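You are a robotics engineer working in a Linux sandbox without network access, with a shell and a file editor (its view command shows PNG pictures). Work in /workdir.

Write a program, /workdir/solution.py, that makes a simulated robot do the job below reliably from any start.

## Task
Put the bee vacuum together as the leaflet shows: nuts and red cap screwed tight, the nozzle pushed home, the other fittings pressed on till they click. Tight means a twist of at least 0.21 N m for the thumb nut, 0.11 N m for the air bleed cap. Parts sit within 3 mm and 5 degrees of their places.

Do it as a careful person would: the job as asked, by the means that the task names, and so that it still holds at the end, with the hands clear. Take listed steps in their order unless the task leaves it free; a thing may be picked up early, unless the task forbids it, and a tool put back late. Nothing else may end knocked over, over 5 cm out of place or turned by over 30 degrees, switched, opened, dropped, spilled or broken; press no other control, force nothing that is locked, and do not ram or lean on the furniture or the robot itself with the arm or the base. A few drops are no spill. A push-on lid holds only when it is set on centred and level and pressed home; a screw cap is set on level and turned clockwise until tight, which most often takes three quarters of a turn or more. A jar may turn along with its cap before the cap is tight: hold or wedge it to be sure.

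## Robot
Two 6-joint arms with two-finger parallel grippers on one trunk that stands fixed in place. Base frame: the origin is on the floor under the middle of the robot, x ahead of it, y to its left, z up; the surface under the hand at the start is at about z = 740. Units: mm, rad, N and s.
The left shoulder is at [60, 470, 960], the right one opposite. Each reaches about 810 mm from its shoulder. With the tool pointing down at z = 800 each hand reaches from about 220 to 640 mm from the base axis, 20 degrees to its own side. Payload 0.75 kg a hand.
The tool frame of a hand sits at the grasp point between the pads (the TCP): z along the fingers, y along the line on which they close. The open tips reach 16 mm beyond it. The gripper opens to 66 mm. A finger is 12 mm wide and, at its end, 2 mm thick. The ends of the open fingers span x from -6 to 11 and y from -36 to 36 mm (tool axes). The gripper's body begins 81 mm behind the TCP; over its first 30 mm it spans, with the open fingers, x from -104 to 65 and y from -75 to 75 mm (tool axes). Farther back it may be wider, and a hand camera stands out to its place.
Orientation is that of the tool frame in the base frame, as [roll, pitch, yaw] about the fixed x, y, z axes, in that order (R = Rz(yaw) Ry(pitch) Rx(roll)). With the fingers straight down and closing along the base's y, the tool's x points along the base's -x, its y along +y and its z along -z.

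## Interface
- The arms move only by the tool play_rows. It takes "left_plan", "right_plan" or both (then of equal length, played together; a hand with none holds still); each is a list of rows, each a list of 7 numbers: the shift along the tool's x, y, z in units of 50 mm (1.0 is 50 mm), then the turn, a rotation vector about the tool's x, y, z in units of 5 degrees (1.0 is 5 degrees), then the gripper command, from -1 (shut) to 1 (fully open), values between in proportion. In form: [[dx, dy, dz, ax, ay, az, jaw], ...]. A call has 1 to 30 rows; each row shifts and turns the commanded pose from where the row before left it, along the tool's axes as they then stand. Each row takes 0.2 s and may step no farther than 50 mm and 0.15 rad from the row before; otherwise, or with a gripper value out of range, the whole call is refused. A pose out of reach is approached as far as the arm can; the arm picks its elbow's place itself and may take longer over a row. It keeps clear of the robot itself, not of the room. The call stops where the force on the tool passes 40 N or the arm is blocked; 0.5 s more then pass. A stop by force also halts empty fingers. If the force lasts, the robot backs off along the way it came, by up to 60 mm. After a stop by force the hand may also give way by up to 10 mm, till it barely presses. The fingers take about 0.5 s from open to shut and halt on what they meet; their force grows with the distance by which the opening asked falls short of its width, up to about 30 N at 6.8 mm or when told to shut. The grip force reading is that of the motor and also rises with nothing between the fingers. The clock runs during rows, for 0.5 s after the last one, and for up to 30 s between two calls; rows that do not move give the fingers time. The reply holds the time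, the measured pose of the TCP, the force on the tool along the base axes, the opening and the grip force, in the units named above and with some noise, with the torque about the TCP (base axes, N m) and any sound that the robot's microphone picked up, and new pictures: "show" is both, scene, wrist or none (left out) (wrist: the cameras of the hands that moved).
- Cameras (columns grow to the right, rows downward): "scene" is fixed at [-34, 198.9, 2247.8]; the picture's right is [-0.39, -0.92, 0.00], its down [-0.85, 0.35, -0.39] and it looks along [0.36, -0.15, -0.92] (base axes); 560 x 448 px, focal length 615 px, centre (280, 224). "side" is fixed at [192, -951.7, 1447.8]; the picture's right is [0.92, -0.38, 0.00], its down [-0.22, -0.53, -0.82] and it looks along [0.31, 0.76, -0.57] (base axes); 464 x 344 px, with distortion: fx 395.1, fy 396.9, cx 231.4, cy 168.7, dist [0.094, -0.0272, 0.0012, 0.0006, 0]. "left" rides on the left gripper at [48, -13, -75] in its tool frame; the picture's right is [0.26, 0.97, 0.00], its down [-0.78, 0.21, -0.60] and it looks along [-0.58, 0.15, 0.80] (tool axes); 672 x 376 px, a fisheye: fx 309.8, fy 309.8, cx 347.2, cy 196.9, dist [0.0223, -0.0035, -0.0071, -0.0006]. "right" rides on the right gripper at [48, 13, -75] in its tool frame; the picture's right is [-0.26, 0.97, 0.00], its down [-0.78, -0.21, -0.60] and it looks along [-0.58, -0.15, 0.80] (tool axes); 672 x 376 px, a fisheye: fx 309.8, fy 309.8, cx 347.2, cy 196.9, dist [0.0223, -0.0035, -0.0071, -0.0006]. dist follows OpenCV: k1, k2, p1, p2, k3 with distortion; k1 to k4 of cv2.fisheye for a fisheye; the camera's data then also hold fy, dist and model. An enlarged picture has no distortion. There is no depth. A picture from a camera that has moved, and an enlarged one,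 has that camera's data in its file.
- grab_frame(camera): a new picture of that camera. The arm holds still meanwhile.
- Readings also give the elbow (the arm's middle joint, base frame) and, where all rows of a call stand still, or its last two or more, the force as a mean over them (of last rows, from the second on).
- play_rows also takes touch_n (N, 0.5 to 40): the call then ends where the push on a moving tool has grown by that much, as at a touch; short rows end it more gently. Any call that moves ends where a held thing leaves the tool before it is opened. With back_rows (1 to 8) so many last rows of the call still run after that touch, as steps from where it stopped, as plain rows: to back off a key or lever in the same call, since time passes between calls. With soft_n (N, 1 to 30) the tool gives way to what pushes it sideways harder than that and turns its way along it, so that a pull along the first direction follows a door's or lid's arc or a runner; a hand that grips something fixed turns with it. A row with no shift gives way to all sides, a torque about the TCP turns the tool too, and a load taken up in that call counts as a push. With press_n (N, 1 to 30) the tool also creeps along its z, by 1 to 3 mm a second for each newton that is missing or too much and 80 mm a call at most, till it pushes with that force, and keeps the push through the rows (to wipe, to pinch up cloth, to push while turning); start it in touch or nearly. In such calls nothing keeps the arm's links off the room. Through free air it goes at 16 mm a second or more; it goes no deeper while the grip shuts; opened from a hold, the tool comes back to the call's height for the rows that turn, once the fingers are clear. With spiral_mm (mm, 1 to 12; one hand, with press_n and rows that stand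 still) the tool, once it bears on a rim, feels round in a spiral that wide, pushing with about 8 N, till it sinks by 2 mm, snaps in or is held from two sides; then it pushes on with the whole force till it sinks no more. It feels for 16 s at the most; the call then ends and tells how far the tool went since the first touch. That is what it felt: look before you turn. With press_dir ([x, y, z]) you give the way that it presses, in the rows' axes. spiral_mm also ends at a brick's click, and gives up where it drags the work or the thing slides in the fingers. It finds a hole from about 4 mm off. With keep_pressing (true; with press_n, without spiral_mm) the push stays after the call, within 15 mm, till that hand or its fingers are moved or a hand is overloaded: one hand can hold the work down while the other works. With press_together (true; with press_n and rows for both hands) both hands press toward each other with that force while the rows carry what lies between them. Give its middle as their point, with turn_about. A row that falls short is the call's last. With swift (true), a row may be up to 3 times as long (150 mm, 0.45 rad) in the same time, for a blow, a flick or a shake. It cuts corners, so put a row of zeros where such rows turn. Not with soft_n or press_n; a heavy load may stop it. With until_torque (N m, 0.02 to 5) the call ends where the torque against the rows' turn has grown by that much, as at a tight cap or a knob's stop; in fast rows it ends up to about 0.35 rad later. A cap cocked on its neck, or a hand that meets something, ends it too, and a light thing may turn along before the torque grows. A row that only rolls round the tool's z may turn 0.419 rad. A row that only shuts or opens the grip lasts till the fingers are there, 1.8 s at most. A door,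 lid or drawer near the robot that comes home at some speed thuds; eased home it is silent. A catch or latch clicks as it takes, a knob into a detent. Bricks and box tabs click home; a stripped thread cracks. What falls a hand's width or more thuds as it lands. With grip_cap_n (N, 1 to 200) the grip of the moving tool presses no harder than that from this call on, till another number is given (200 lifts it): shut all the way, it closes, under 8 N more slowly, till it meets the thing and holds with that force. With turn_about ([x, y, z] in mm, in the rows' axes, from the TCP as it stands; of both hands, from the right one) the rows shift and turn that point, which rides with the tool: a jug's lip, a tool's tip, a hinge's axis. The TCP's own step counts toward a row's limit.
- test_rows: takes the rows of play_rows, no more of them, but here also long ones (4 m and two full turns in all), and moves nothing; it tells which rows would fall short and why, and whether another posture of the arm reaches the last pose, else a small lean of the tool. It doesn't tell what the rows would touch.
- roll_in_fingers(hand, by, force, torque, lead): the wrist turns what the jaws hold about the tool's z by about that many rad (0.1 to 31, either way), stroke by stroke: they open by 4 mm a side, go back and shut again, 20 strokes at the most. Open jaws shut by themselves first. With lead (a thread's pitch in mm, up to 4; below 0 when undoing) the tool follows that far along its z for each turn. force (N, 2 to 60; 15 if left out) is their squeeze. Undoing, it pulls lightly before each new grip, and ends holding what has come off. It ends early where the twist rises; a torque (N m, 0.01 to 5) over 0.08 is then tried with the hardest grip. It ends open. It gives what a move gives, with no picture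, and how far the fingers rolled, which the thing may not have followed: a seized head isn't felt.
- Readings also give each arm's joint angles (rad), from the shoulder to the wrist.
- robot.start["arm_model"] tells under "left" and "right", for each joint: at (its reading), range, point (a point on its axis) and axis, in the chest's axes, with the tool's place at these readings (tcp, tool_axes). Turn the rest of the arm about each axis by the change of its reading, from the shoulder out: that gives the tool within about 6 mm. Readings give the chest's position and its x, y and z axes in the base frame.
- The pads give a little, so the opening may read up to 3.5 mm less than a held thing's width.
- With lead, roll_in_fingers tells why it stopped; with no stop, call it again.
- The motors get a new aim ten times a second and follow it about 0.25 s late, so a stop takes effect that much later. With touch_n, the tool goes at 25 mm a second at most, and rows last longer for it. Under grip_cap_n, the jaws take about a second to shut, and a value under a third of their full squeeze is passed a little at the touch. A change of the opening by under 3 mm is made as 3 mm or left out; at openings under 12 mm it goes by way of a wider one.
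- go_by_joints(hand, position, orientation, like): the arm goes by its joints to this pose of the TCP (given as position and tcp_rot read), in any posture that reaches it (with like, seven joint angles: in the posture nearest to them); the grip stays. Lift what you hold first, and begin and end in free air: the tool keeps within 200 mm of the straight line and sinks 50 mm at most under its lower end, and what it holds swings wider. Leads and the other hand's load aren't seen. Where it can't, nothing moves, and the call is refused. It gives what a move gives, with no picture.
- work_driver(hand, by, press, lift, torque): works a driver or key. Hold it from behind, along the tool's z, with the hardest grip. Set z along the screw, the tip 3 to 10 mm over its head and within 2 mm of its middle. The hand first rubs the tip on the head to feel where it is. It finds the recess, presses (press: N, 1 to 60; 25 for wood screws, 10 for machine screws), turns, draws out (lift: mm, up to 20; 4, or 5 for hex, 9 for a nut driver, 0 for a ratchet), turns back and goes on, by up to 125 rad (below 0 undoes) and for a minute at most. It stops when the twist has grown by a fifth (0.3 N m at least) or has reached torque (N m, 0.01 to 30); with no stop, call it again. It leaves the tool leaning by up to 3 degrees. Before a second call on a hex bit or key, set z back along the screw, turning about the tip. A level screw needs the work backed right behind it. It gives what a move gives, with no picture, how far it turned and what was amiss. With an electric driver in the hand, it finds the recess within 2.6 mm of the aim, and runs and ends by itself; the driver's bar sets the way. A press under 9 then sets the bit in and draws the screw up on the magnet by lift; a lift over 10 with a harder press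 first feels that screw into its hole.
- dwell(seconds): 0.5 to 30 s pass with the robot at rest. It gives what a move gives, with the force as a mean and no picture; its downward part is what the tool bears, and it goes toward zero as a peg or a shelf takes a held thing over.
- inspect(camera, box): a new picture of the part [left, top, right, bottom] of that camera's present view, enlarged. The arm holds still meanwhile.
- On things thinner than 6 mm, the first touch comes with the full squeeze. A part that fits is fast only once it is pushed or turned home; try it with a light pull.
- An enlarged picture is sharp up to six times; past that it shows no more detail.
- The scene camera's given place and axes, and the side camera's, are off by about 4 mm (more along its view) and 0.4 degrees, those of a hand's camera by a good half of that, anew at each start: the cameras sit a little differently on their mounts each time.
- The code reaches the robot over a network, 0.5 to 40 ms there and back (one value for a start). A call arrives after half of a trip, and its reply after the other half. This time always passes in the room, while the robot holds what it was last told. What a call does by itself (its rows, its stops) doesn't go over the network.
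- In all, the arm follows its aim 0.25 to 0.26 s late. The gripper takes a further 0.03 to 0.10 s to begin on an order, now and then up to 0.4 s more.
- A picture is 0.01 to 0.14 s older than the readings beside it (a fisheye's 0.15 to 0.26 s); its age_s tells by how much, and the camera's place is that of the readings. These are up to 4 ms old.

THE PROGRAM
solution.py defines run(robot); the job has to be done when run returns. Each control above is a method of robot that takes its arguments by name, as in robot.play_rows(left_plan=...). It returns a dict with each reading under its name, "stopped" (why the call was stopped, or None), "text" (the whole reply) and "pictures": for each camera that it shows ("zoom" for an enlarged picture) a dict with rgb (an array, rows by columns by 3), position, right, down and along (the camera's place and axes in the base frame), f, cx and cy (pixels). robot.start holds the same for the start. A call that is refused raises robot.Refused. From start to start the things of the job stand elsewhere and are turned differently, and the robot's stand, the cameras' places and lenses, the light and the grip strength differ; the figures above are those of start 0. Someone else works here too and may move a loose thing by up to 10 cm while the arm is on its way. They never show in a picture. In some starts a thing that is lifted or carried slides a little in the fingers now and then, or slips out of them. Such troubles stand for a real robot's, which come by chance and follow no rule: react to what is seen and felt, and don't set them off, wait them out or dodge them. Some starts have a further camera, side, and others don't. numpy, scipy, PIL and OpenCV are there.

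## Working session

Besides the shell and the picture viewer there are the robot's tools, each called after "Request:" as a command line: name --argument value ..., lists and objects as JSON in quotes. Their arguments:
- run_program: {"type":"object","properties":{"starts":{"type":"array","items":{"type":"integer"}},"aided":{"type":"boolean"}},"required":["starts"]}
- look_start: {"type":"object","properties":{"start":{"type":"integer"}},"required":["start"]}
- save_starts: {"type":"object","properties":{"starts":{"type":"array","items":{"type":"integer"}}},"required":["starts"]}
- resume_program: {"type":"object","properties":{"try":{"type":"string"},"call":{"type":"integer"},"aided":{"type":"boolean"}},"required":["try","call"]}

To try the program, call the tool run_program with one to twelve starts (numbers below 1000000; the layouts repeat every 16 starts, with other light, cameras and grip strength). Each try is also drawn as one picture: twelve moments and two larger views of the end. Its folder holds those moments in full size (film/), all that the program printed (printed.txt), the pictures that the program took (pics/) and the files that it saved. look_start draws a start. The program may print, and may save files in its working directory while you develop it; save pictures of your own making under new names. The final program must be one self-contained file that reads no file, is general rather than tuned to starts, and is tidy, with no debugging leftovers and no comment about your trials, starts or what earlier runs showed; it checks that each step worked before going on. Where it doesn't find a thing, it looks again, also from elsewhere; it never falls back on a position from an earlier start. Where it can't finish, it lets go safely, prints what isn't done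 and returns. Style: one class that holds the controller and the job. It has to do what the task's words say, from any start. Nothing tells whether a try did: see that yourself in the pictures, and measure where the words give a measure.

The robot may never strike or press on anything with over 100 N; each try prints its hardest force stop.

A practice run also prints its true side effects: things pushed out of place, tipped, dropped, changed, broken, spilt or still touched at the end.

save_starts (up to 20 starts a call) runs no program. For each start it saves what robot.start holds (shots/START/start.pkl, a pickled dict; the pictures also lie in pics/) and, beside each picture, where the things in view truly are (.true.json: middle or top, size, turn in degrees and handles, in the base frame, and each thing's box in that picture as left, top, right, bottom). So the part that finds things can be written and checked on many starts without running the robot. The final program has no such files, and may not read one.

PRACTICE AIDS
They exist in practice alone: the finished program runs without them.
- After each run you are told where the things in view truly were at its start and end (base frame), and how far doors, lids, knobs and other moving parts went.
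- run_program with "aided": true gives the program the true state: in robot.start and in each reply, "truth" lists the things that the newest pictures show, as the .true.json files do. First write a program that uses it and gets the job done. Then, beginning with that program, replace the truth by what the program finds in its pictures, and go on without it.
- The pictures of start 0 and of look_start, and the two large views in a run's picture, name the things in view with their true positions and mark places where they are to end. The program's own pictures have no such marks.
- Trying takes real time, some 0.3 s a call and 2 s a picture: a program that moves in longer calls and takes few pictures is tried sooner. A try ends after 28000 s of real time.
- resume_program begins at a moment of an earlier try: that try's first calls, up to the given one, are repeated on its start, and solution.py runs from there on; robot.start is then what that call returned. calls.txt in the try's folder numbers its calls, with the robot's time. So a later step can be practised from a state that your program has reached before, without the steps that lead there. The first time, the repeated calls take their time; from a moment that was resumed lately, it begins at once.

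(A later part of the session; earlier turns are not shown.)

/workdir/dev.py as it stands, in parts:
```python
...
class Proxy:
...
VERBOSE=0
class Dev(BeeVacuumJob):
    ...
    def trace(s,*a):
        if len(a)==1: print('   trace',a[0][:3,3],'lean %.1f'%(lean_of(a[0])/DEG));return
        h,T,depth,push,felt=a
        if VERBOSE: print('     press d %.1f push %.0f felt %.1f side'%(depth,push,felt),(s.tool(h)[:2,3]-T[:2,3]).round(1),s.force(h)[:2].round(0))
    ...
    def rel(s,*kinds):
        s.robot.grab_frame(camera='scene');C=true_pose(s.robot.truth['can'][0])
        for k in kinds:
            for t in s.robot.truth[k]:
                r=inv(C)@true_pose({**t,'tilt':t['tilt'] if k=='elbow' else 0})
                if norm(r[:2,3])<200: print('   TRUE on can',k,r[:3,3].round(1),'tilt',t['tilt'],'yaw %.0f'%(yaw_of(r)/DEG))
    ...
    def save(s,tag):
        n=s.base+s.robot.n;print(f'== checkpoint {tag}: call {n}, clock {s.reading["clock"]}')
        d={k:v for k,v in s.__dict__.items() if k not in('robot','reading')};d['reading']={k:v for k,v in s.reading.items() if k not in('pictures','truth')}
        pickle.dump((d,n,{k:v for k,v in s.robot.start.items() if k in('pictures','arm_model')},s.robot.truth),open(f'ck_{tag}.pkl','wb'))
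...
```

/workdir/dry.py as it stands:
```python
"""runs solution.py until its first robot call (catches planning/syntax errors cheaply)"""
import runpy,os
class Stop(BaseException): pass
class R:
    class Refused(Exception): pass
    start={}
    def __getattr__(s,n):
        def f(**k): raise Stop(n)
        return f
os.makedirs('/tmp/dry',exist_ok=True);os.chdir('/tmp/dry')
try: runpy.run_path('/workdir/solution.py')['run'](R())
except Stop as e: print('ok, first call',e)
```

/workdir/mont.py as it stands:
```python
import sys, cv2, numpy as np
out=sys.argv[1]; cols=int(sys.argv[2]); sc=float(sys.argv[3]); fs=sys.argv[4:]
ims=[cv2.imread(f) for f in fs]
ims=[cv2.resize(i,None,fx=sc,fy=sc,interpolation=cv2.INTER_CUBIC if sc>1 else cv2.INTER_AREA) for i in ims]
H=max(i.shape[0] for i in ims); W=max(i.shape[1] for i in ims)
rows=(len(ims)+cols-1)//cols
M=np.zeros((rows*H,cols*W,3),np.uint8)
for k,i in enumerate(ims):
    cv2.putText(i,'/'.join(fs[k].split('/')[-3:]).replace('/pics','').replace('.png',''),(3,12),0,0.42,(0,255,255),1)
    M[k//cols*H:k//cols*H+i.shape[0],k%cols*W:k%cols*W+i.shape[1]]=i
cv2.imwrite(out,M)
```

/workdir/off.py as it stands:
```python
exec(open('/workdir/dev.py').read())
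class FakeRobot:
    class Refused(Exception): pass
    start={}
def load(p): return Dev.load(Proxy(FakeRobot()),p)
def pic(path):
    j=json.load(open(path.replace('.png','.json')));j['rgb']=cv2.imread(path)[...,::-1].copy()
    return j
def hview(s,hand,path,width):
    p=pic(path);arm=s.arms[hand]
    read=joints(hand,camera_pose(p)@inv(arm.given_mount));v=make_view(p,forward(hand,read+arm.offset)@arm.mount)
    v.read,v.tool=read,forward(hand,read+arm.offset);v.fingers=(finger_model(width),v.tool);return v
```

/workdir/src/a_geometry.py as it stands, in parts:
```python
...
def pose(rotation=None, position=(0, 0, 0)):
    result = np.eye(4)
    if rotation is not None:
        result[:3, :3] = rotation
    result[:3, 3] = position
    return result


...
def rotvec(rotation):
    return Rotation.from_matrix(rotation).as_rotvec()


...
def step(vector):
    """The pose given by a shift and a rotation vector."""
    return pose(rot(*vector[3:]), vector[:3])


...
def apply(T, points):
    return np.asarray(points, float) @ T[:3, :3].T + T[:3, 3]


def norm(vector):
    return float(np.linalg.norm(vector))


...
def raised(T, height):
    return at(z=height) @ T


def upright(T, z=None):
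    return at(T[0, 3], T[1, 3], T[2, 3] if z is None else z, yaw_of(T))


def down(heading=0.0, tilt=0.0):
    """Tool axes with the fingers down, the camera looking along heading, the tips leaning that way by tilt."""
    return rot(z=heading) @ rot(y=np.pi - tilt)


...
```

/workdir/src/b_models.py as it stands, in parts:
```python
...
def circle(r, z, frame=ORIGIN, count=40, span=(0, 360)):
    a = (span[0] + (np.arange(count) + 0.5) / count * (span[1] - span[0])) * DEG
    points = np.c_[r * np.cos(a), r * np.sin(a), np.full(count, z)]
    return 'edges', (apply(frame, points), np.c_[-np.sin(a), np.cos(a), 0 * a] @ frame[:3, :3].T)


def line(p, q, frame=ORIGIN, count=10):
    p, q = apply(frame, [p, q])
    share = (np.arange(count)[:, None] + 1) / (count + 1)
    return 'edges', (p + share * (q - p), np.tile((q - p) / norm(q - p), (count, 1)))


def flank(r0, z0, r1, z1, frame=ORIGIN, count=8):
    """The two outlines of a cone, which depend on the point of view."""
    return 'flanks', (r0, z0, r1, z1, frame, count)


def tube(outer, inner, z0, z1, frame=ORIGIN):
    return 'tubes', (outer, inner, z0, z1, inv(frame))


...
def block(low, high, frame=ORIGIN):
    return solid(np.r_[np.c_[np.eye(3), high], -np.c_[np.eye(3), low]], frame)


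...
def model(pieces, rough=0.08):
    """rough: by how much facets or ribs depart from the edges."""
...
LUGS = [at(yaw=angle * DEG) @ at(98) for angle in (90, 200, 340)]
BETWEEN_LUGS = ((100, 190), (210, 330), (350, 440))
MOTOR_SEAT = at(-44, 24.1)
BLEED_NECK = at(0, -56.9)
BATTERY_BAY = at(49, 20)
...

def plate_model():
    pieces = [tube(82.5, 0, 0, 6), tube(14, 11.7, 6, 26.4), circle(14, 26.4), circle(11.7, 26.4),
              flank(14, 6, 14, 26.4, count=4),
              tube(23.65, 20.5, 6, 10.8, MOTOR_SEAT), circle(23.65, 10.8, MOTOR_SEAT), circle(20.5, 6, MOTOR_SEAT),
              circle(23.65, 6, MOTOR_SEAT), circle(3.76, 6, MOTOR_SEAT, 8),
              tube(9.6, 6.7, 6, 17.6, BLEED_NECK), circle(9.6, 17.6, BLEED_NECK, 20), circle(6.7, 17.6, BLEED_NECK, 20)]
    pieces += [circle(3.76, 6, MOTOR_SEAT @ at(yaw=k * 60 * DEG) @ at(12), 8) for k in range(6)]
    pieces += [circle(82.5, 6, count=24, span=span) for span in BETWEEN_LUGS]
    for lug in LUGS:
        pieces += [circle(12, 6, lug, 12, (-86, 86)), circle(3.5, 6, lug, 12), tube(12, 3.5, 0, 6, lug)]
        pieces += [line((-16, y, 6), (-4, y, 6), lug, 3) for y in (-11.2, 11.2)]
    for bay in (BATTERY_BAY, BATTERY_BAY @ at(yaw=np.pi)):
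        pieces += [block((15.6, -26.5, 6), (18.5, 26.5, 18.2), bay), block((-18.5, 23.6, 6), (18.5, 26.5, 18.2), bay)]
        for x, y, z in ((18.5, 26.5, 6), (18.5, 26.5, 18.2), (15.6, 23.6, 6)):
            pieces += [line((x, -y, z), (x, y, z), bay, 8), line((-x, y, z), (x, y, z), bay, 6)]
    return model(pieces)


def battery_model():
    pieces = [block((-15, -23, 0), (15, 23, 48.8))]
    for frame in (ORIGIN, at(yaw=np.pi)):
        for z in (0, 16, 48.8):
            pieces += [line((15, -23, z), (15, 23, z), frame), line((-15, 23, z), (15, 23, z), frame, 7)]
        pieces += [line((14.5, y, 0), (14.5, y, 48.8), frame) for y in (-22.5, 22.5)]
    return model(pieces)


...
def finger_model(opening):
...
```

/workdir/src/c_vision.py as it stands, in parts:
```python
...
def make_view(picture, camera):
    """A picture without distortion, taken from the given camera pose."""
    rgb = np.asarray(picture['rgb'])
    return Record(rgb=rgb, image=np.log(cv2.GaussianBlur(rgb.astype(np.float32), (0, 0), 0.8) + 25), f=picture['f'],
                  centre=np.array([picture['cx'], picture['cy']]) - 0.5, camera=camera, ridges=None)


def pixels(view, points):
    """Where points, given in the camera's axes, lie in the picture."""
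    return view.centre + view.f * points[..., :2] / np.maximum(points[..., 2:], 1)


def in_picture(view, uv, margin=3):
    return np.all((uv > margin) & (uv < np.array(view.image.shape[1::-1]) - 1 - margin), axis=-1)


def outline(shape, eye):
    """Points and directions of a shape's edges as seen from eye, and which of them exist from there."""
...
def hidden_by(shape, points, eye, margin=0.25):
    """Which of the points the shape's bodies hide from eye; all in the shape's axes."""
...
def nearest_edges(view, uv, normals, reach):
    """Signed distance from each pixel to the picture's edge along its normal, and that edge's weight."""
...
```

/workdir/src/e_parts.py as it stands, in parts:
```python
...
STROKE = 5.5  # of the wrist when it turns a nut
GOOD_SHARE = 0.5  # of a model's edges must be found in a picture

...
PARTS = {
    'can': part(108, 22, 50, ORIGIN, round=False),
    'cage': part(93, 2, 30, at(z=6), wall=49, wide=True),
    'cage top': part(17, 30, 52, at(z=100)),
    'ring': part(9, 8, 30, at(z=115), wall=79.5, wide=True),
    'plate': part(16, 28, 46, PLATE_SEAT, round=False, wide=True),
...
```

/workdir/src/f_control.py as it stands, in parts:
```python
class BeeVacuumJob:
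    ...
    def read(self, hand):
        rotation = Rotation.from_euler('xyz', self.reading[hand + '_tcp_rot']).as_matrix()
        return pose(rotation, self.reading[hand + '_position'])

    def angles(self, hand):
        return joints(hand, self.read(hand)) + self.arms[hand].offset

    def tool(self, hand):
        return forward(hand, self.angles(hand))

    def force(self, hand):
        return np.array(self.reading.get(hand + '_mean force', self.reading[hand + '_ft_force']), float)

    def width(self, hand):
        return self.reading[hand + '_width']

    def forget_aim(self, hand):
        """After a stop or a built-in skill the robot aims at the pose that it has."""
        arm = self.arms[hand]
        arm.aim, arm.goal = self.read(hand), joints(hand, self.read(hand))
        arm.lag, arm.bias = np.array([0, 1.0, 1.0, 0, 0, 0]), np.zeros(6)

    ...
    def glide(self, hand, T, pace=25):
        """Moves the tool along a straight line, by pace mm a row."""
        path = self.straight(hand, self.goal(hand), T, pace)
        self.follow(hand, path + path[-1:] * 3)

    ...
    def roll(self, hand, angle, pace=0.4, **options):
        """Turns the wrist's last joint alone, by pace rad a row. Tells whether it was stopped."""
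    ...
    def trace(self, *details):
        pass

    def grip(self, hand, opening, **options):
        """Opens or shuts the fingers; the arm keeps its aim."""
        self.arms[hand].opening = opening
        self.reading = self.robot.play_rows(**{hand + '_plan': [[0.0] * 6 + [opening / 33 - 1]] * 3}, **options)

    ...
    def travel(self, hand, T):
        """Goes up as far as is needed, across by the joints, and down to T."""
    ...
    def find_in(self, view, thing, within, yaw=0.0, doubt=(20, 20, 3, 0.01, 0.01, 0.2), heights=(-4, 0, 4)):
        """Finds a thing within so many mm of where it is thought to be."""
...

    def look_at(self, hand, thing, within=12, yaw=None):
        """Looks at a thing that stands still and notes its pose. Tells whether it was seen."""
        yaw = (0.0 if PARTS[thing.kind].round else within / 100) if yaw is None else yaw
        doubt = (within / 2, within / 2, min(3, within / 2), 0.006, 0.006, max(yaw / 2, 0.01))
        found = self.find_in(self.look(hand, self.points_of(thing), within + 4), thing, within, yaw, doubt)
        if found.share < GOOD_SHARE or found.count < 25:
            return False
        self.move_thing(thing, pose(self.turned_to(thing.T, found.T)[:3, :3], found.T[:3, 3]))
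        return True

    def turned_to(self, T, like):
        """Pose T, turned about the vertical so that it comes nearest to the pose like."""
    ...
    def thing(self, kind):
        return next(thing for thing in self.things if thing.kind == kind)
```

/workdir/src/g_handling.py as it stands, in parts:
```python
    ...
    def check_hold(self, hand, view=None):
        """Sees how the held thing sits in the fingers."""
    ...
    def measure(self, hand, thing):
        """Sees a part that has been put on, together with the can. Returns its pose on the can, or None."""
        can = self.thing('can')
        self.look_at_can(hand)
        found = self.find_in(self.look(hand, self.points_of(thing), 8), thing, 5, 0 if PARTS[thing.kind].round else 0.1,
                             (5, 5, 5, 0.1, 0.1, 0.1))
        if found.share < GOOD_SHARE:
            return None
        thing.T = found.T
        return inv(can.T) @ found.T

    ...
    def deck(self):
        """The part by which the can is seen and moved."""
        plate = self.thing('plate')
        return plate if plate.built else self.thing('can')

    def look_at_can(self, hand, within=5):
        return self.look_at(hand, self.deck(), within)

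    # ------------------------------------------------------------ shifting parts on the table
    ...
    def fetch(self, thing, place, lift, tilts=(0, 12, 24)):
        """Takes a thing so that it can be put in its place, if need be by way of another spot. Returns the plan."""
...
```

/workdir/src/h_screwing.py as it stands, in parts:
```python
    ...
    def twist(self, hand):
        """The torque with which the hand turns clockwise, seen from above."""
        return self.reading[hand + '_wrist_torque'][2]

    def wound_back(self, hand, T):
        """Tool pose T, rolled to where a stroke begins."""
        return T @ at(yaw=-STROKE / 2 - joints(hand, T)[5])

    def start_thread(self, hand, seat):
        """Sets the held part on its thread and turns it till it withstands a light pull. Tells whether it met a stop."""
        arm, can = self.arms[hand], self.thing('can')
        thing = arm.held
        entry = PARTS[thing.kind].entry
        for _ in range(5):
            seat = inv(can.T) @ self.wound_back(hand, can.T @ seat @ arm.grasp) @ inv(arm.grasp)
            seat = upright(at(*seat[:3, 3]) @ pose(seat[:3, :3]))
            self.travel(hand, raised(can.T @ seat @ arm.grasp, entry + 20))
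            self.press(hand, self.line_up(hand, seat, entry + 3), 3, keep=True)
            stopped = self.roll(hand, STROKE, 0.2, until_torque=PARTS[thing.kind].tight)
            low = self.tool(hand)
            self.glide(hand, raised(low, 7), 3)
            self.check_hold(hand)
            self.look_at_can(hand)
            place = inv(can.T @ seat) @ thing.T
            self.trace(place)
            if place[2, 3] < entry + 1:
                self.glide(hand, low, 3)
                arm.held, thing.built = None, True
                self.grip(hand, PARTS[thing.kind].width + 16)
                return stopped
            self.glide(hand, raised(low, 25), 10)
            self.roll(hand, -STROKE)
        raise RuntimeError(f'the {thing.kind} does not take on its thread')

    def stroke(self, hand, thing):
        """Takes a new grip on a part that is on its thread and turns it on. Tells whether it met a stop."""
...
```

View /workdir/v/m.png

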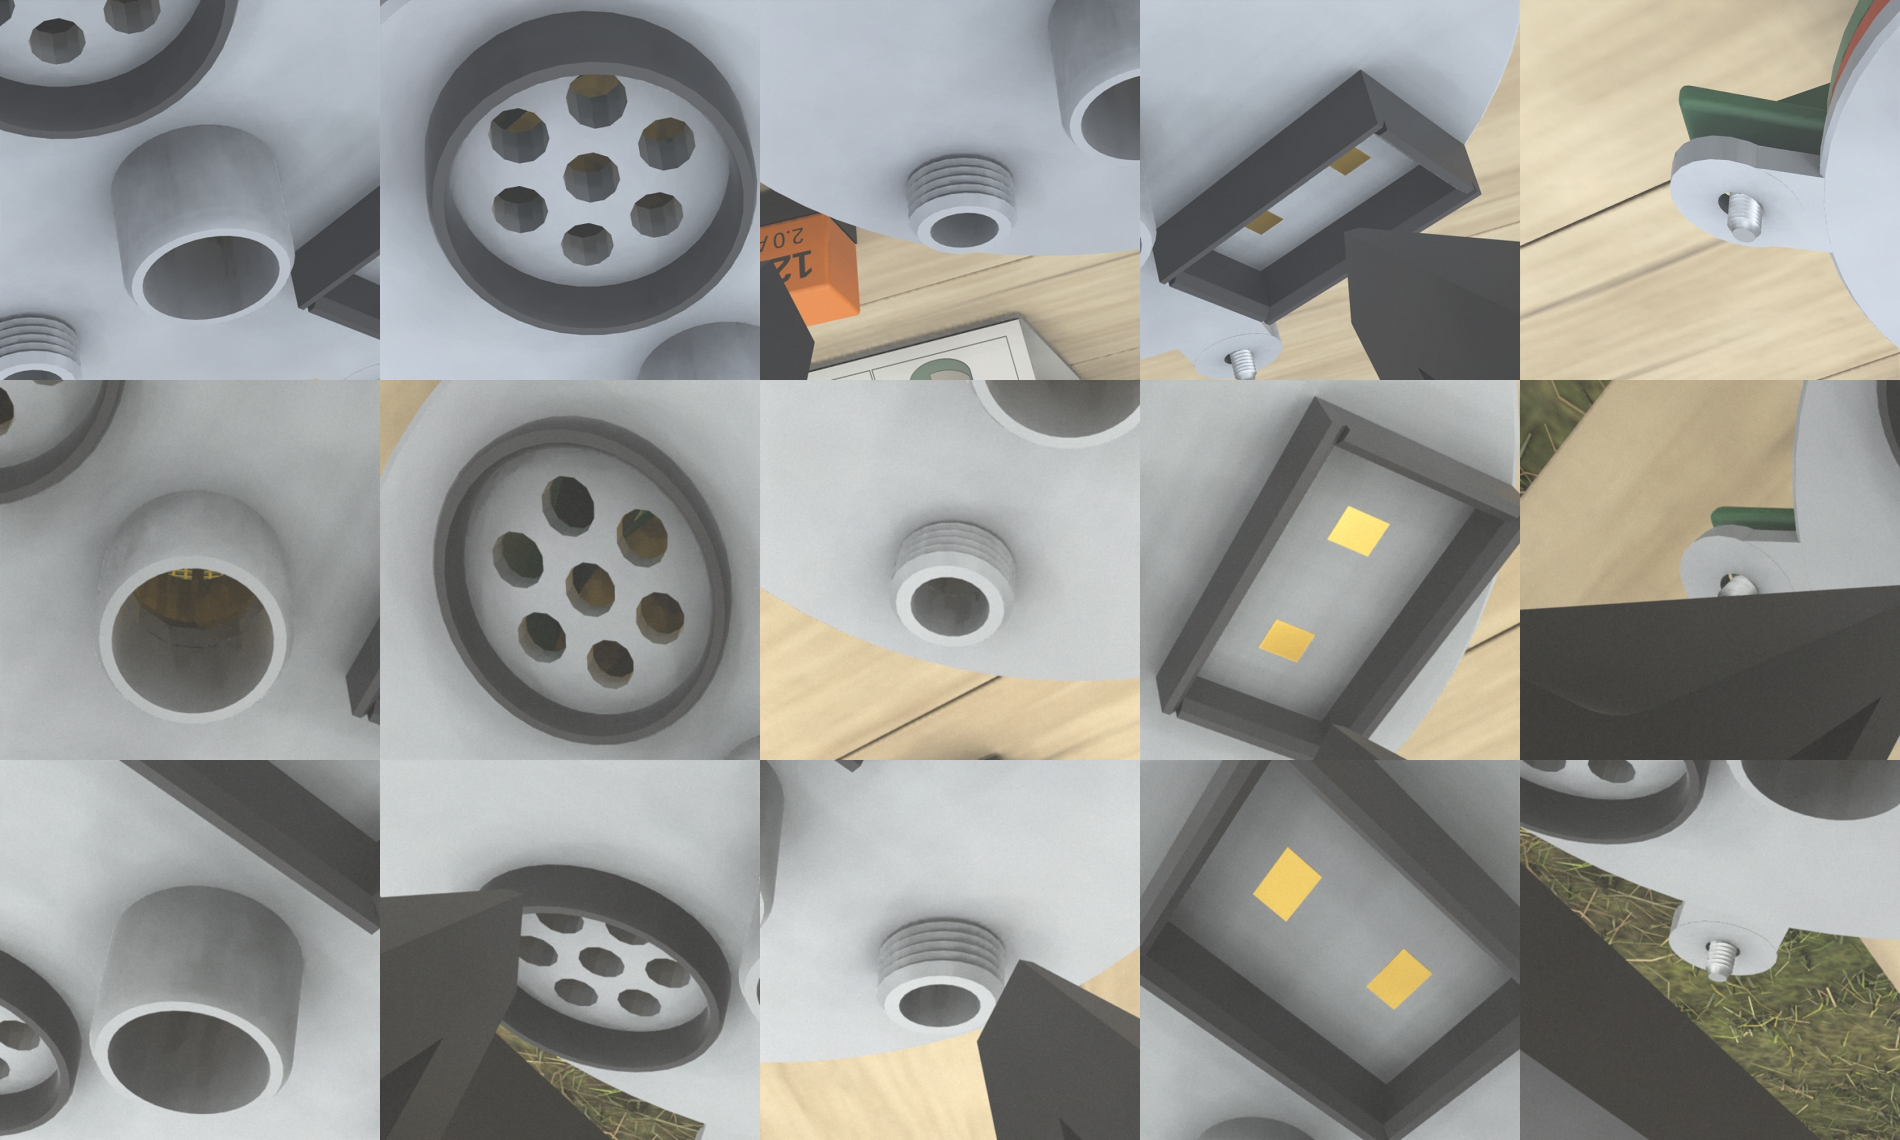

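```bash
cd /workdir; cat > bundle.py <<'EOF'
def as_view(d):
    v=make_view(dict(rgb=d['rgb'],f=d['f'],cx=d['centre'][0]+.5,cy=d['centre'][1]+.5),d['camera']);v.fingers=(finger_model(d.get('w',66)),d['tool']);return v
def masked(view,shape,T,blockers):
    seen=inv(view.camera)@T;eye=inv(seen)[:3,3];points,tangents,shown=outline(shape,eye);local=apply(seen,points);uv=pixels(view,local)
    shown&=(local[:,2]>10)&in_picture(view,uv)&~hidden_by(shape,points,eye)
    for other,place in blockers: shown&=~hidden_by(other,apply(inv(place)@T,points),apply(inv(place),view.camera[:3,3]),-0.3)
    along=pixels(view,local+0.1*tangents@seen[:3,:3].T)-uv;along/=np.linalg.norm(along,axis=1)[:,None]+1e-9
    return shown,uv[shown],np.c_[-along[:,1],along[:,0]][shown],local[shown,2]
def bundle(build,par,free,groups,reaches=(1.2,.8,.6,.4,.3),prior=1.5):
    """groups: list of [T, views]; reaches in mm"""
    par=dict(par)
    for reach in reaches:
        sh=build(par);obs=[]
        for g,(T,vs) in enumerate(groups):
            for v in vs:
                m,uv,n,z=masked(v,sh,T,[v.fingers]+getattr(v,'more',[]))
                if m.sum()<5: continue
                mm=np.median(z)/v.f;d,w=nearest_edges(v,uv,n,max(2,reach/mm));obs.append((g,v,m,n,(uv*n).sum(1)+d,w,mm))
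        def res(x):
            p={**par,**{k:par[k]+x[i] for i,k in enumerate(free)}};s2=build(p);out=[x[:len(free)]/prior*.3]
            for g,v,m,n,want,w,mm in obs:
                seen=inv(v.camera)@groups[g][0]@step(x[len(free)+6*g:len(free)+6*g+6]*(1,1,1,.01,.01,.01));P=outline(s2,inv(seen)[:3,3])[0][m]
                out.append(w*(want-(pixels(v,apply(seen,P))*n).sum(1))/max(.7,reach*.3/mm))
            return np.concatenate(out)
        r=least_squares(res,np.zeros(len(free)+6*len(groups)),loss='cauchy',max_nfev=6,diff_step=None)
        for i,k in enumerate(free): par[k]+=r.x[i]
        for g in range(len(groups)): groups[g][0]=groups[g][0]@step(r.x[len(free)+6*g:len(free)+6*g+6]*(1,1,1,.01,.01,.01))
        print('reach',reach,'inliers %.2f'%np.mean(abs(r.fun)<1),flush=True)
    print({k:round(float(v),2) for k,v in par.items()});return par
def drawn(v,sh,T,size=450):
    im=v.rgb.copy();m,uv,n,z=masked(v,sh,T,[v.fingers])
    if m.any():
        d,w=nearest_edges(v,uv,n,3)
        for p,dd,ww in zip(uv,d,w): cv2.circle(im,(int(p[0]*16),int(p[1]*16)),30,(0,255,0) if abs(dd)<1.4 and ww>0 else (255,0,255),-1,cv2.LINE_AA,4)
    return cv2.resize(im,(size,size),interpolation=cv2.INTER_AREA)
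EOF
cat > t1.py <<'EOF'
exec(open('/workdir/off.py').read());exec(open('/workdir/bundle.py').read())
out=pickle.load(open('/workdir/runs/031_start4/views.pkl','rb'))
groups=[[T,[as_view(d) for d in vs]] for T,vs in out]
def build(p):
    p=Record(**p);M=at(p.mx,p.my);N=at(0,p.ny);B=at(p.bx,p.by)
    pc=[tube(p.R,0,0,6),tube(p.so,p.si,6,p.sz),circle(p.so,p.sz),circle(p.si,p.sz),flank(p.sf,6,p.sf,p.sz-2,count=4),circle(p.sf,6),
        tube(p.mo,p.mi,6,p.mz,M),circle(p.mo,p.mz,M),circle(p.mi,p.mz,M),circle(p.mi,6,M),circle(p.mo,6,M),circle(p.h,6,M,8),
        tube(p.no,p.ni,6,p.nz,N),circle(p.no,p.nz,N,20),circle(p.ni,p.nz,N,20),flank(p.nf,7,p.nf,15,N,4)]
    pc+=[circle(p.h,6,M@at(yaw=k*60*DEG)@at(p.hr),8) for k in range(6)]+[circle(p.R,6,count=24,span=s) for s in BETWEEN_LUGS]
    for lug in LUGS:
        pc+=[circle(p.lr,6,lug,12,(-86,86)),circle(p.hole,6,lug,12),tube(p.lr,p.hole,0,6,lug),tube(3,0,0,15,lug)]+[line((-16,y,6),(-4,y,6),lug,3) for y in(-p.lw,p.lw)]
    for b in(B,B@at(yaw=np.pi)):
        pc+=[block((p.bai,-p.bb,6),(p.ba,p.bb,p.bz-2),b),block((-p.ba,p.bbi,6),(p.ba,p.bb,p.bz-2),b)]
        for x,y,z in((p.ba,p.bb,6),(p.ba,p.bb,p.bz),(p.bai,p.bbi,6)): pc+=[line((x,-y,z),(x,y,z),b,8),line((-x,y,z),(x,y,z),b,6)]
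        G=b@at(0,p.gy,6.2)
        for sg in(-1,1): pc+=[line((sg*p.ga,-p.gb,0),(sg*p.ga,p.gb,0),G,3),line((-p.ga,sg*p.gb,0),(p.ga,sg*p.gb,0),G,3)]
    return model(pc)
par=dict(R=81.8,so=14,si=11.9,sz=26.2,sf=14.9,mx=-44,my=24,mo=23.5,mi=21,mz=14,h=3.8,hr=12,ny=-57,no=9.5,ni=6.9,nz=17.8,nf=11,lr=12,hole=4,lw=11.2,bx=49,by=20,ba=18.5,bb=26.5,bz=18.2,bai=15.6,bbi=23.6,gy=12,ga=4,gb=4)
for g in groups:
    g[0]=fit(g[1][0],build(par),g[0],(5,5,5,.05,.05,.05),[g[1][0].fingers]).T
par=bundle(build,par,list(par),groups,(2,1.2,.8,.5,.3));sh=build(par)
cv2.imwrite('v/m.png',np.vstack([np.hstack([drawn(groups[i][1][k],sh,groups[i][0],380) for k in(0,1,2,4,6)]) for i in(2,3,5)])[...,::-1])
for (T,_),(T0,_) in zip(groups,out): print(gap(T0,T)*(1,1,1,57,57,57))
EOF
time python t1.py
```

```text
reach 2 inliers 0.93
reach 1.2 inliers 0.88
reach 0.8 inliers 0.86
reach 0.5 inliers 0.88
reach 0.3 inliers 0.89
{'R': 81.97, 'so': 13.79, 'si': 11.89, 'sz': 26.02, 'sf': 14.98, 'mx': -43.99, 'my': 24.0, 'mo': 22.75, 'mi': 21.19, 'mz': 13.99, 'h': 4.02, 'hr': 12.0, 'ny': -57.0, 'no': 9.47, 'ni': 6.87, 'nz': 17.02, 'nf': 10.92, 'lr': 11.97, 'hole': 3.8, 'lw': 11.09, 'bx': 49.0, 'by': 19.99, 'ba': 18.52, 'bb': 26.53, 'bz': 18.01, 'bai': 15.51, 'bbi': 23.5, 'gy': 10.99, 'ga': 4.05, 'gb': 3.06}
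[-0.38 -0.2   0.68 -0.18  0.17  0.04]
[ 0.09 -0.3   0.33 -0.07  0.18  0.01]
[-0.29  0.22  0.36 -0.08  0.22 -0.1 ]
[-0.01 -0.09  0.12 -0.23  0.41 -0.11]
[-0.65 -0.05  0.63 -0.24  0.3  -0.03]
[ 0.01  0.11  0.21 -0.24  0.58  0.03]
real	0m27.812s
user	0m32.123s
sys	0m0.285s
```

View /workdir/v/m.png

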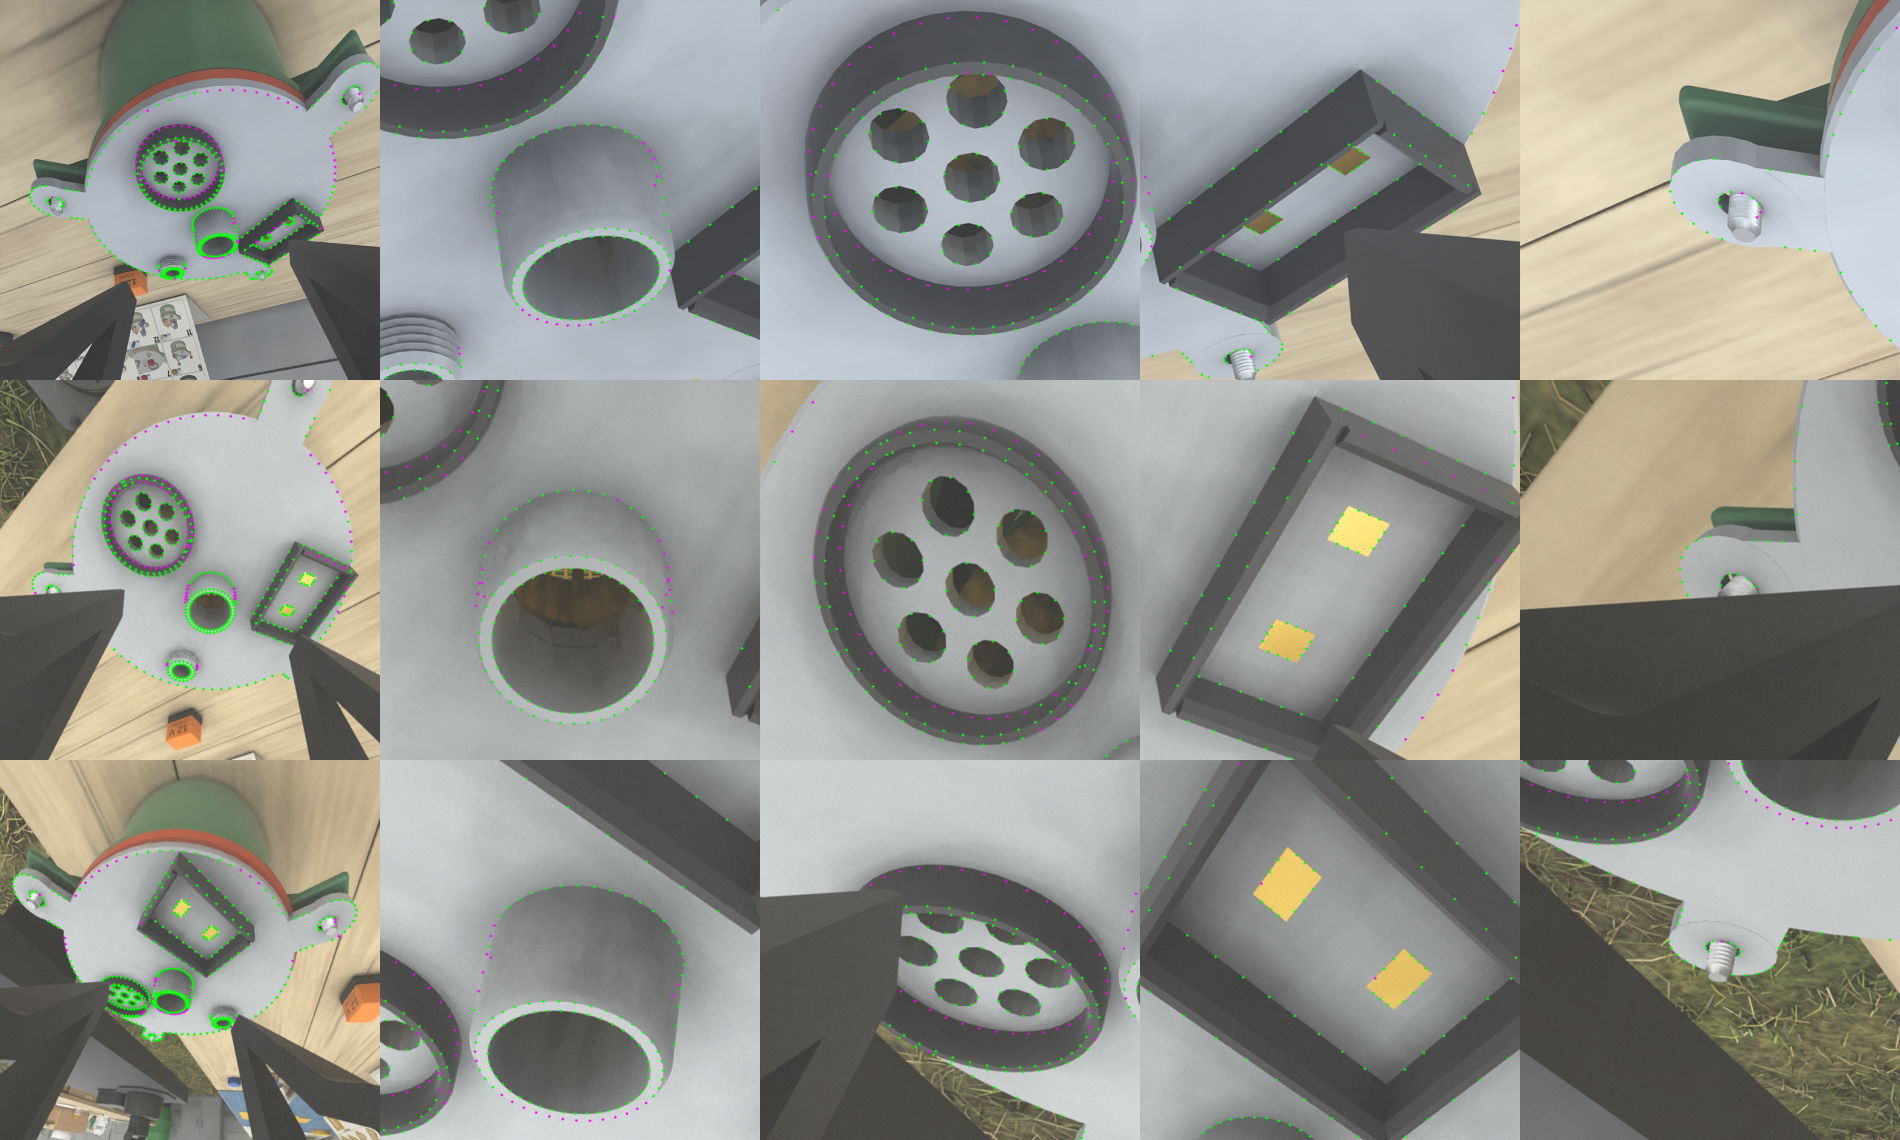

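```bash
cd /workdir; python - <<'EOF'
p='/workdir/src/b_models.py';s=open(p).read()
a=s.index('def plate_model');b=s.index('def battery_model')
s=s[:a]+'''def plate_model():
    seat, neck = MOTOR_SEAT, BLEED_NECK
    pieces = [tube(83, 0, 0, 5), tube(82, 0, 0, 6),
              tube(15, 12, 6, 25), circle(13.8, 26, count=24), circle(11.9, 26), circle(15, 6, count=24),
              tube(24, 20, 6, 12.8, seat), tube(22.8, 21.2, 6, 14, seat), circle(24, 6, seat), circle(20, 6, seat),
              circle(23.3, 13.5, seat, 24), circle(4, 6, seat, 8),
              tube(11, 7, 6, 15.5, neck), circle(9.5, 17, neck, 14), circle(6.9, 17, neck, 20)]
    pieces += [circle(4, 6, seat @ at(yaw=k * 60 * DEG) @ at(12), 8) for k in range(6)]
    pieces += [circle(r, z, count=20, span=span) for span in BETWEEN_LUGS for r, z in ((82, 6), (83, 5))]
    for lug in LUGS:
        pieces += [circle(12, 6, lug, 14, (-86, 86)), circle(12, 0, lug, 8, (-86, 86)), tube(12, 0, 0, 6, lug),
                   block((-18, -11, 0), (0, 11, 6), lug)]
        pieces += [line((-16, y, 6), (-4, y, 6), lug, 4) for y in (-11, 11)]
    for bay in (BATTERY_BAY, BATTERY_BAY @ at(yaw=np.pi)):
        pieces += [block((15.5, -26.5, 6), (18.5, 26.5, 16), bay), block((-18.5, 23.5, 6), (18.5, 26.5, 16), bay)]
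        for x, y, z in ((18.5, 26.5, 6), (18.5, 26.5, 18), (15.5, 23.5, 6)):
            pieces += [line((x, -y, z), (x, y, z), bay, 8), line((-x, y, z), (x, y, z), bay, 6)]
    return model(pieces)


'''+s[b:]
s=s.replace("at(-44, 24.1)","at(-44, 24)").replace("at(0, -56.9)","at(0, -57)")
open(p,'w').write(s)
EOF
cat > t1.py <<'EOF'
exec(open('/workdir/off.py').read())
s=load('/workdir/runs/024_start4/ck_plate.pkl');os.chdir('/workdir/v')
pl=s.thing('plate');fs=sorted(glob.glob('/workdir/runs/030_start4/pics/*zoom.png'));nut=s.thing('nut')
for g,f in [fs[3:5],fs[5:7],fs[7:9]]:
    v=hview(s,'left',g,26.6);nut.T=v.tool@inv(pose(down(),(0,0,12))@inv(at(0,0,10)));r=s.find_in(v,nut,4,0,(2,2,2,.05,.05,.05));nut.T=r.T;print('nut in tool',apply(inv(v.tool),r.T[:3,3]))
    v=hview(s,'left',f,26.6)
    for doubt in [(2.5,2.5,2.5,.006,.006,.025),(5,5,5,.05,.05,.05)]:
        r=s.find_in(v,pl,6,.05,doubt);print(f[-15:],r.id,'%.2f'%r.share,r.count,r.T[:3,3],rotvec(upright(r.T)[:3,:3].T@r.T[:3,:3])/DEG,'nut on lug',apply(inv(r.T@LUGS[1]),nut.T[:3,3])+(0,0,123))
EOF
python t1.py; python mont.py v/m.png 3 0.75 v/ov/00[135].jpg
```

```text
nut in tool [ 0.85 -0.27 23.11]
cs/414_zoom.png 1 0.88 149 [390.9   66.51 862.76] [ 0.39  0.16 -0.  ] nut on lug [ -4.08   2.22 159.88]
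cs/414_zoom.png 1 0.90 153 [390.9   66.47 862.72] [ 0.36  0.29 -0.  ] nut on lug [ -4.03   2.18 159.71]
nut in tool [ 1.06 -0.35 22.81]
cs/417_zoom.png 3 0.88 145 [390.96  66.48 862.81] [ 0.32  0.17 -0.  ] nut on lug [ -5.01   5.54 147.08]
cs/417_zoom.png 3 0.89 147 [390.92  66.4  862.61] [ 0.22  0.56 -0.  ] nut on lug [ -4.93   5.42 146.62]
nut in tool [-0.33  0.45 23.74]
cs/426_zoom.png 5 0.80 92 [390.72  69.6  864.21] [-0.07  0.51 -0.  ] nut on lug [ -0.99   1.02 137.22]
cs/426_zoom.png 5 0.86 97 [390.23  69.39 863.92] [-0.21  1.84  0.  ] nut on lug [ -1.15   0.74 135.33]
```

View /workdir/v/m.png

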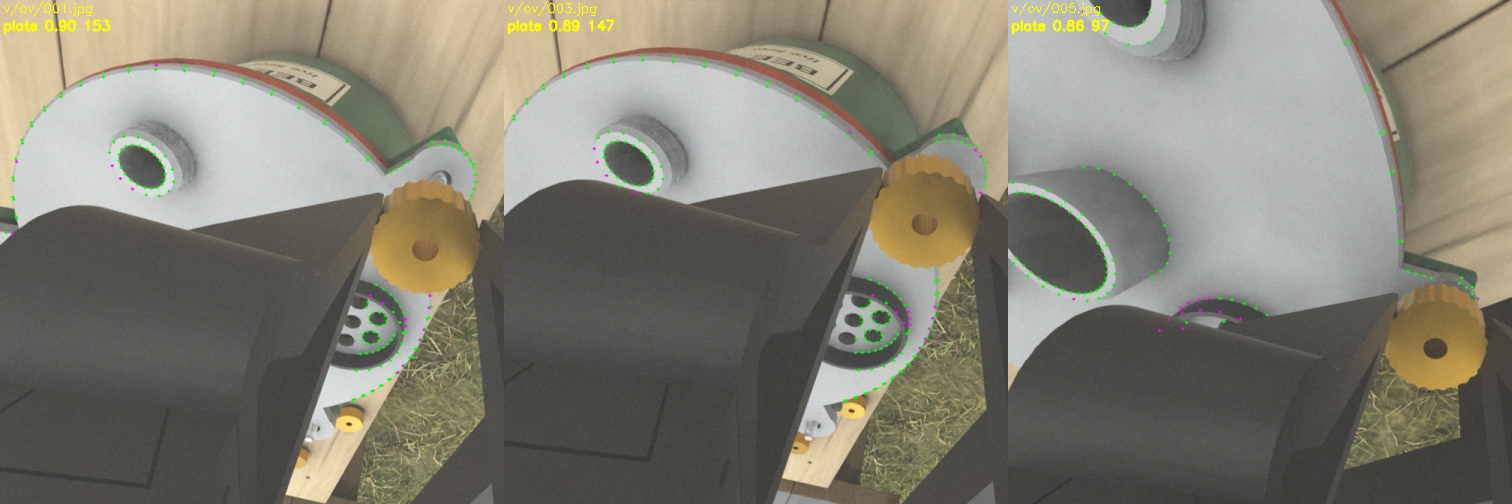

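```bash
cd /workdir; python - <<'EOF'
p='/workdir/src/f_control.py';s=open(p).read()
s=s.replace('''    def look_at(self, hand, thing, within=12, yaw=None):
        """Looks at a thing that stands still and notes its pose. Tells whether it was seen."""
        yaw = (0.0 if PARTS[thing.kind].round else within / 100) if yaw is None else yaw
        doubt = (within / 2, within / 2, min(3, within / 2), 0.006, 0.006, max(yaw / 2, 0.01))''','''    def look_at(self, hand, thing, within=12, yaw=None, lean=0.008):
        """Looks at a thing that stands still and notes its pose, and as thing.seen how it appeared. Tells whether it was seen."""
        yaw = (0.0 if PARTS[thing.kind].round else within / 100) if yaw is None else yaw
        doubt = (within / 2, within / 2, min(3, within / 2), lean, lean, max(yaw / 2, 0.01))
        thing.seen = thing.T''')
s=s.replace('''found.T[:3, 3]))
        return True
''','''found.T[:3, 3]))
        thing.seen = found.T
        return True
''')
open(p,'w').write(s)
p='/workdir/src/g_handling.py';s=open(p).read()
s=s.replace('''            self.look_at_can(hand)
            T = can.T @ seat @ arm.grasp''','''            self.look_at_can(hand)
            T = self.can_as_seen() @ seat @ arm.grasp''')
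s=s.replace('''        arm, can = self.arms[hand], self.thing('can')
        for _ in range(3):
            self.check_hold(hand)''','''        arm = self.arms[hand]
        for _ in range(3):
            self.check_hold(hand)''')
s=s.replace('''    def look_at_can(self, hand, within=5):
        return self.look_at(hand, self.deck(), within)
''','''    def look_at_can(self, hand, within=5, lean=0.008):
        return self.look_at(hand, self.deck(), within, lean=lean)

    def can_as_seen(self):
        return self.deck().seen @ inv(self.deck().T) @ self.thing('can').T
''')
s=s.replace('''        can = self.thing('can')
        self.look_at_can(hand)
        found''','''        self.look_at_can(hand)
        found''')
s=s.replace("return inv(can.T) @ found.T","return inv(self.can_as_seen()) @ found.T")
open(p,'w').write(s)
p='/workdir/src/h_screwing.py';s=open(p).read()
s=s.replace('''            self.look_at_can(hand)
            place = inv(can.T @ seat) @ thing.T
            self.trace(place)
            if place[2, 3] < entry + 1:''','''            self.look_at_can(hand, 8, 0.05)
            place = inv(self.can_as_seen() @ seat) @ thing.T
            self.trace(place)
            if place[2, 3] < entry + 2:''')
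open(p,'w').write(s)
EOF
cat > solution.py <<'EOF'
exec(open('/workdir/dev.py').read())
def run(robot):
    global VERBOSE
    s=Dev.load(Proxy(robot),'/workdir/runs/024_start4/ck_plate.pkl');VERBOSE=0
    can=s.thing('can')
    nuts=sorted([t for t in s.things if t.kind=='nut'],key=lambda t:-t.T[1,3])
    can.T=upright(s.thing('plate').T@inv(PLATE_SEAT))
    for i,(th,lug) in enumerate(zip(nuts,[LUGS[1],LUGS[0],LUGS[2]])):
        seat=lug@PARTS['nut'].seat
        p=s.fetch(th,can.T@seat,33,(0,));h=p.hand;seat=inv(can.T)@p.end
        s.start_thread(h,seat);s.rel('nut');print('clock',s.reading['clock'])
        for k in range(4):
            st=s.stroke(h,th);print(k,st,s.width(h),s.twist(h),s.reading['clock']);s.grip(h,44)
        s.rel('nut');s.glide(h,raised(s.tool(h),40));s.save('n%d'%i)
EOF
python dry.py
```

```text
 take nut left at [458.94 402.09] tilt 0 clock 501.4
ok, first call play_rows
```

Request:
resume_program --try "024_start4" --call 344 --aided true

```text
start 4: the program ran to its end; ended at 867 s after 223 calls; force stops 0; side effects: none; picture: runs/032_start4/film.png
truly, at the start (base frame, mm): vacuum can middle [392.0, -127.0, 808.0], turned -173.0 degrees; mesh catch cage middle [659.0, 71.0, 790.0], turned -175.0 degrees; seal ring middle [392.0, 157.0, 744.0], turned -83.0 degrees; vacuum top plate middle [388.0, -362.0, 753.0], turned -87.0 degrees; fan filter middle [411.0, 303.0, 749.0], turned 109.0 degrees; suction nozzle middle [450.0, -534.0, 765.0], turned -90.0 degrees; catch cage top middle [570.0, 236.0, 751.0], turned -72.0 degrees; thumb nut middle [527.0, 50.0, 748.0], turned 92.0 degrees; thumb nut middle [456.0, 396.0, 748.0], turned -51.0 degrees; thumb nut middle [268.0, 64.0, 748.0], turned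 -101.0 degrees; air bleed cap middle [554.0, 350.0, 748.0], turned -16.0 degrees; fan motor middle [684.0, -578.0, 777.0], turned 127.0 degrees; exhaust muffler middle [356.0, -574.0, 753.0], turned -10.0 degrees; battery pack middle [583.0, -134.0, 765.0], turned -6.0 degrees; inlet elbow middle [524.0, -667.0, 761.0], turned 33.0 degrees
truly, at the end (base frame, mm): vacuum can middle [386.0, 81.0, 808.0], turned 29.0 degrees; seal ring middle [394.0, 70.0, 859.0], turned 105.0 degrees; vacuum top plate middle [387.0, 82.0, 876.0], turned 29.0 degrees; fan filter middle [411.0, 303.0, 749.0], turned 109.0 degrees; suction nozzle middle [450.0, -534.0, 765.0], turned -90.0 degrees; catch cage top middle [392.0, 69.0, 851.0], turned 74.0 degrees; thumb nut middle [345.0, 156.0, 879.0], turned 16.0 degrees; thumb nut middle [329.0, -4.0, 879.0], turned -81.0 degrees; thumb nut middle [490.0, 86.0, 879.0], turned 52.0 degrees; air bleed cap middle [554.0, 350.0, 748.0], turned -16.0 degrees; fan motor middle [684.0, -578.0, 777.0], turned 127.0 degrees; exhaust muffler middle [356.0, -574.0, 753.0], turned -10.0 degrees; battery pack middle [583.0, -134.0, 765.0], turned -6.0 degrees; inlet elbow middle [524.0, -667.0, 761.0], turned 33.0 degrees
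 take nut left at [458.94 402.09] tilt 0 clock 501.4
   width 26.3 grasp off [ 0.93  0.45 -0.28  0.54 -0.45 -0.01]
   trace [-1.12  0.55  8.36] lean 0.2
   TRUE on can nut [-93.  -33.4 134. ] tilt 0 yaw 71
clock 557.8
0 False 26.0 0.04 571.6
1 False 26.9 0.03 585.2
2 False 26.5 0.07 600.4
3 False 25.8 0.01 617.1
   TRUE on can nut [-91.8 -33.2 131. ] tilt 0 yaw -110
== checkpoint n0: call 418, clock 620.5
 take nut left at [330.02 399.58] tilt 0 clock 620.5
   width 26.3 grasp off [ 0.34  0.15 -0.19 -0.06  0.05 -0.39]
   trace [-4.11  2.62 17.83] lean 1.4
   trace [-0.21 -0.3  10.05] lean 0.8
   TRUE on can nut [ -0.1  99.2 135. ] tilt 0 yaw 157
   TRUE on can nut [-91.8 -33.2 131. ] tilt 0 yaw -110
clock 695.2
0 False 26.4 0.02 707.5
1 False 26.9 0.01 721.9
2 False 25.8 0.02 736.3
3 False 26.2 0.03 749.2
   TRUE on can nut [ -0.1  98.7 131. ] tilt 0 yaw -14
   TRUE on can nut [-92.8 -32.2 131. ] tilt 0 yaw -110
== checkpoint n1: call 495, clock 752.6
 take nut left at [290.79 298.48] tilt 0 clock 752.6
   width 26.6 grasp off [ 0.77  0.34  0.53  0.1   0.17 -0.17]
   trace [-3.02  0.    9.4 ] lean 0.5
   TRUE on can nut [ -0.9  98.9 131. ] tilt 0 yaw -13
   TRUE on can nut [-92.1 -33.9 131. ] tilt 0 yaw -110
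   TRUE on can nut [ 92.6 -32.6 134. ] tilt 0 yaw -163
clock 805.7
0 False 25.8 0.04 820.2
1 False 26.6 0.03 835.4
2 False 26.9 0.01 849.0
3 False 25.8 0.05 863.6
   TRUE on can nut [  0.5  99.  131. ] tilt 0 yaw -13
   TRUE on can nut [-91.1 -33.2 131. ] tilt 0 yaw -110
   TRUE on can nut [ 93.4 -32.5 131. ] tilt 0 yaw 23
== checkpoint n2: call 567, clock 867.0
```

```bash
cd /workdir; head -20 runs/032_start4/printed.txt
```

```text
 take nut left at [458.94 402.09] tilt 0 clock 501.4
   width 26.3 grasp off [ 0.93  0.45 -0.28  0.54 -0.45 -0.01]
   trace [-1.12  0.55  8.36] lean 0.2
   TRUE on can nut [-93.  -33.4 134. ] tilt 0 yaw 71
clock 557.8
0 False 26.0 0.04 571.6
1 False 26.9 0.03 585.2
2 False 26.5 0.07 600.4
3 False 25.8 0.01 617.1
   TRUE on can nut [-91.8 -33.2 131. ] tilt 0 yaw -110
== checkpoint n0: call 418, clock 620.5
 take nut left at [330.02 399.58] tilt 0 clock 620.5
   width 26.3 grasp off [ 0.34  0.15 -0.19 -0.06  0.05 -0.39]
   trace [-4.11  2.62 17.83] lean 1.4
   trace [-0.21 -0.3  10.05] lean 0.8
   TRUE on can nut [ -0.1  99.2 135. ] tilt 0 yaw 157
   TRUE on can nut [-91.8 -33.2 131. ] tilt 0 yaw -110
clock 695.2
0 False 26.4 0.02 707.5
1 False 26.9 0.01 721.9
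```

```bash
cd /workdir; cat >> src/h_screwing.py <<'EOF'

    def tighten(self, hand, thing):
        """Turns a part on until the wrist feels well over the twist that counts as tight."""
        spec = PARTS[thing.kind]
        for _ in range(12):
            if self.stroke(hand, thing):
                while self.twist(hand) < 1.5 * spec.tight + WRIST_FRICTION and self.angles(hand)[5] < 2.85:
                    self.roll(hand, 0.1, 0.05)
                    self.trace(hand)
            twist = self.twist(hand)
            self.roll(hand, -min(max(twist, 0), 0.5))
            self.grip(hand, spec.width + 16)
            if twist >= 1.5 * spec.tight + WRIST_FRICTION:
                return
        raise RuntimeError(f'the {thing.kind} does not get tight')
EOF
python - <<'EOF'
p='/workdir/src/e_parts.py';s=open(p).read()
s=s.replace("GOOD_SHARE = 0.5 ","WRIST_FRICTION = 0.07  # N m\nGOOD_SHARE = 0.5 ")
open(p,'w').write(s)
p='/workdir/dev.py';s=open(p).read()
s=s.replace("        if len(a)==1: print(","        if isinstance(a[0],str) and len(a)==1: print('     q5 %.2f twist'%s.angles(a[0])[5],s.twist(a[0]));return\n        if len(a)==1: print(")
open(p,'w').write(s)
EOF
cat > solution.py <<'EOF'
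exec(open('/workdir/dev.py').read())
def run(robot):
    global VERBOSE
    s=Dev.load(Proxy(robot),'/workdir/runs/032_start4/ck_n2.pkl');VERBOSE=0
    can=s.thing('can');h='left'
    nuts=[t for t in s.things if t.kind=='nut']
    for i,th in enumerate(nuts):
        s.arms[h].opening=46
        T=s.wound_back(h,pose(down(),apply(th.T,(0,0,12)))@at(z=-10))
        s.travel(h,raised(T,25));s.look_at(h,th,12)
        s.glide(h,s.wound_back(h,pose(down(),apply(th.T,(0,0,14)))@at(z=-10)),10)
        s.tighten(h,th);s.rel('nut','plate','ring');s.glide(h,raised(s.tool(h),40));print(s.reading['clock'])
    s.save('tight')
    s.glide(h,raised(s.tool(h),-40));s.stroke(h,th)
    for k in range(16):
        s.roll(h,.15,.05);print('q5 %.2f'%s.angles(h)[5],s.twist(h),s.force(h))
    s.rel('nut');print(s.robot.truth['can'][0]['yaw'])
EOF
python dry.py
```

```text
ok, first call play_rows
```

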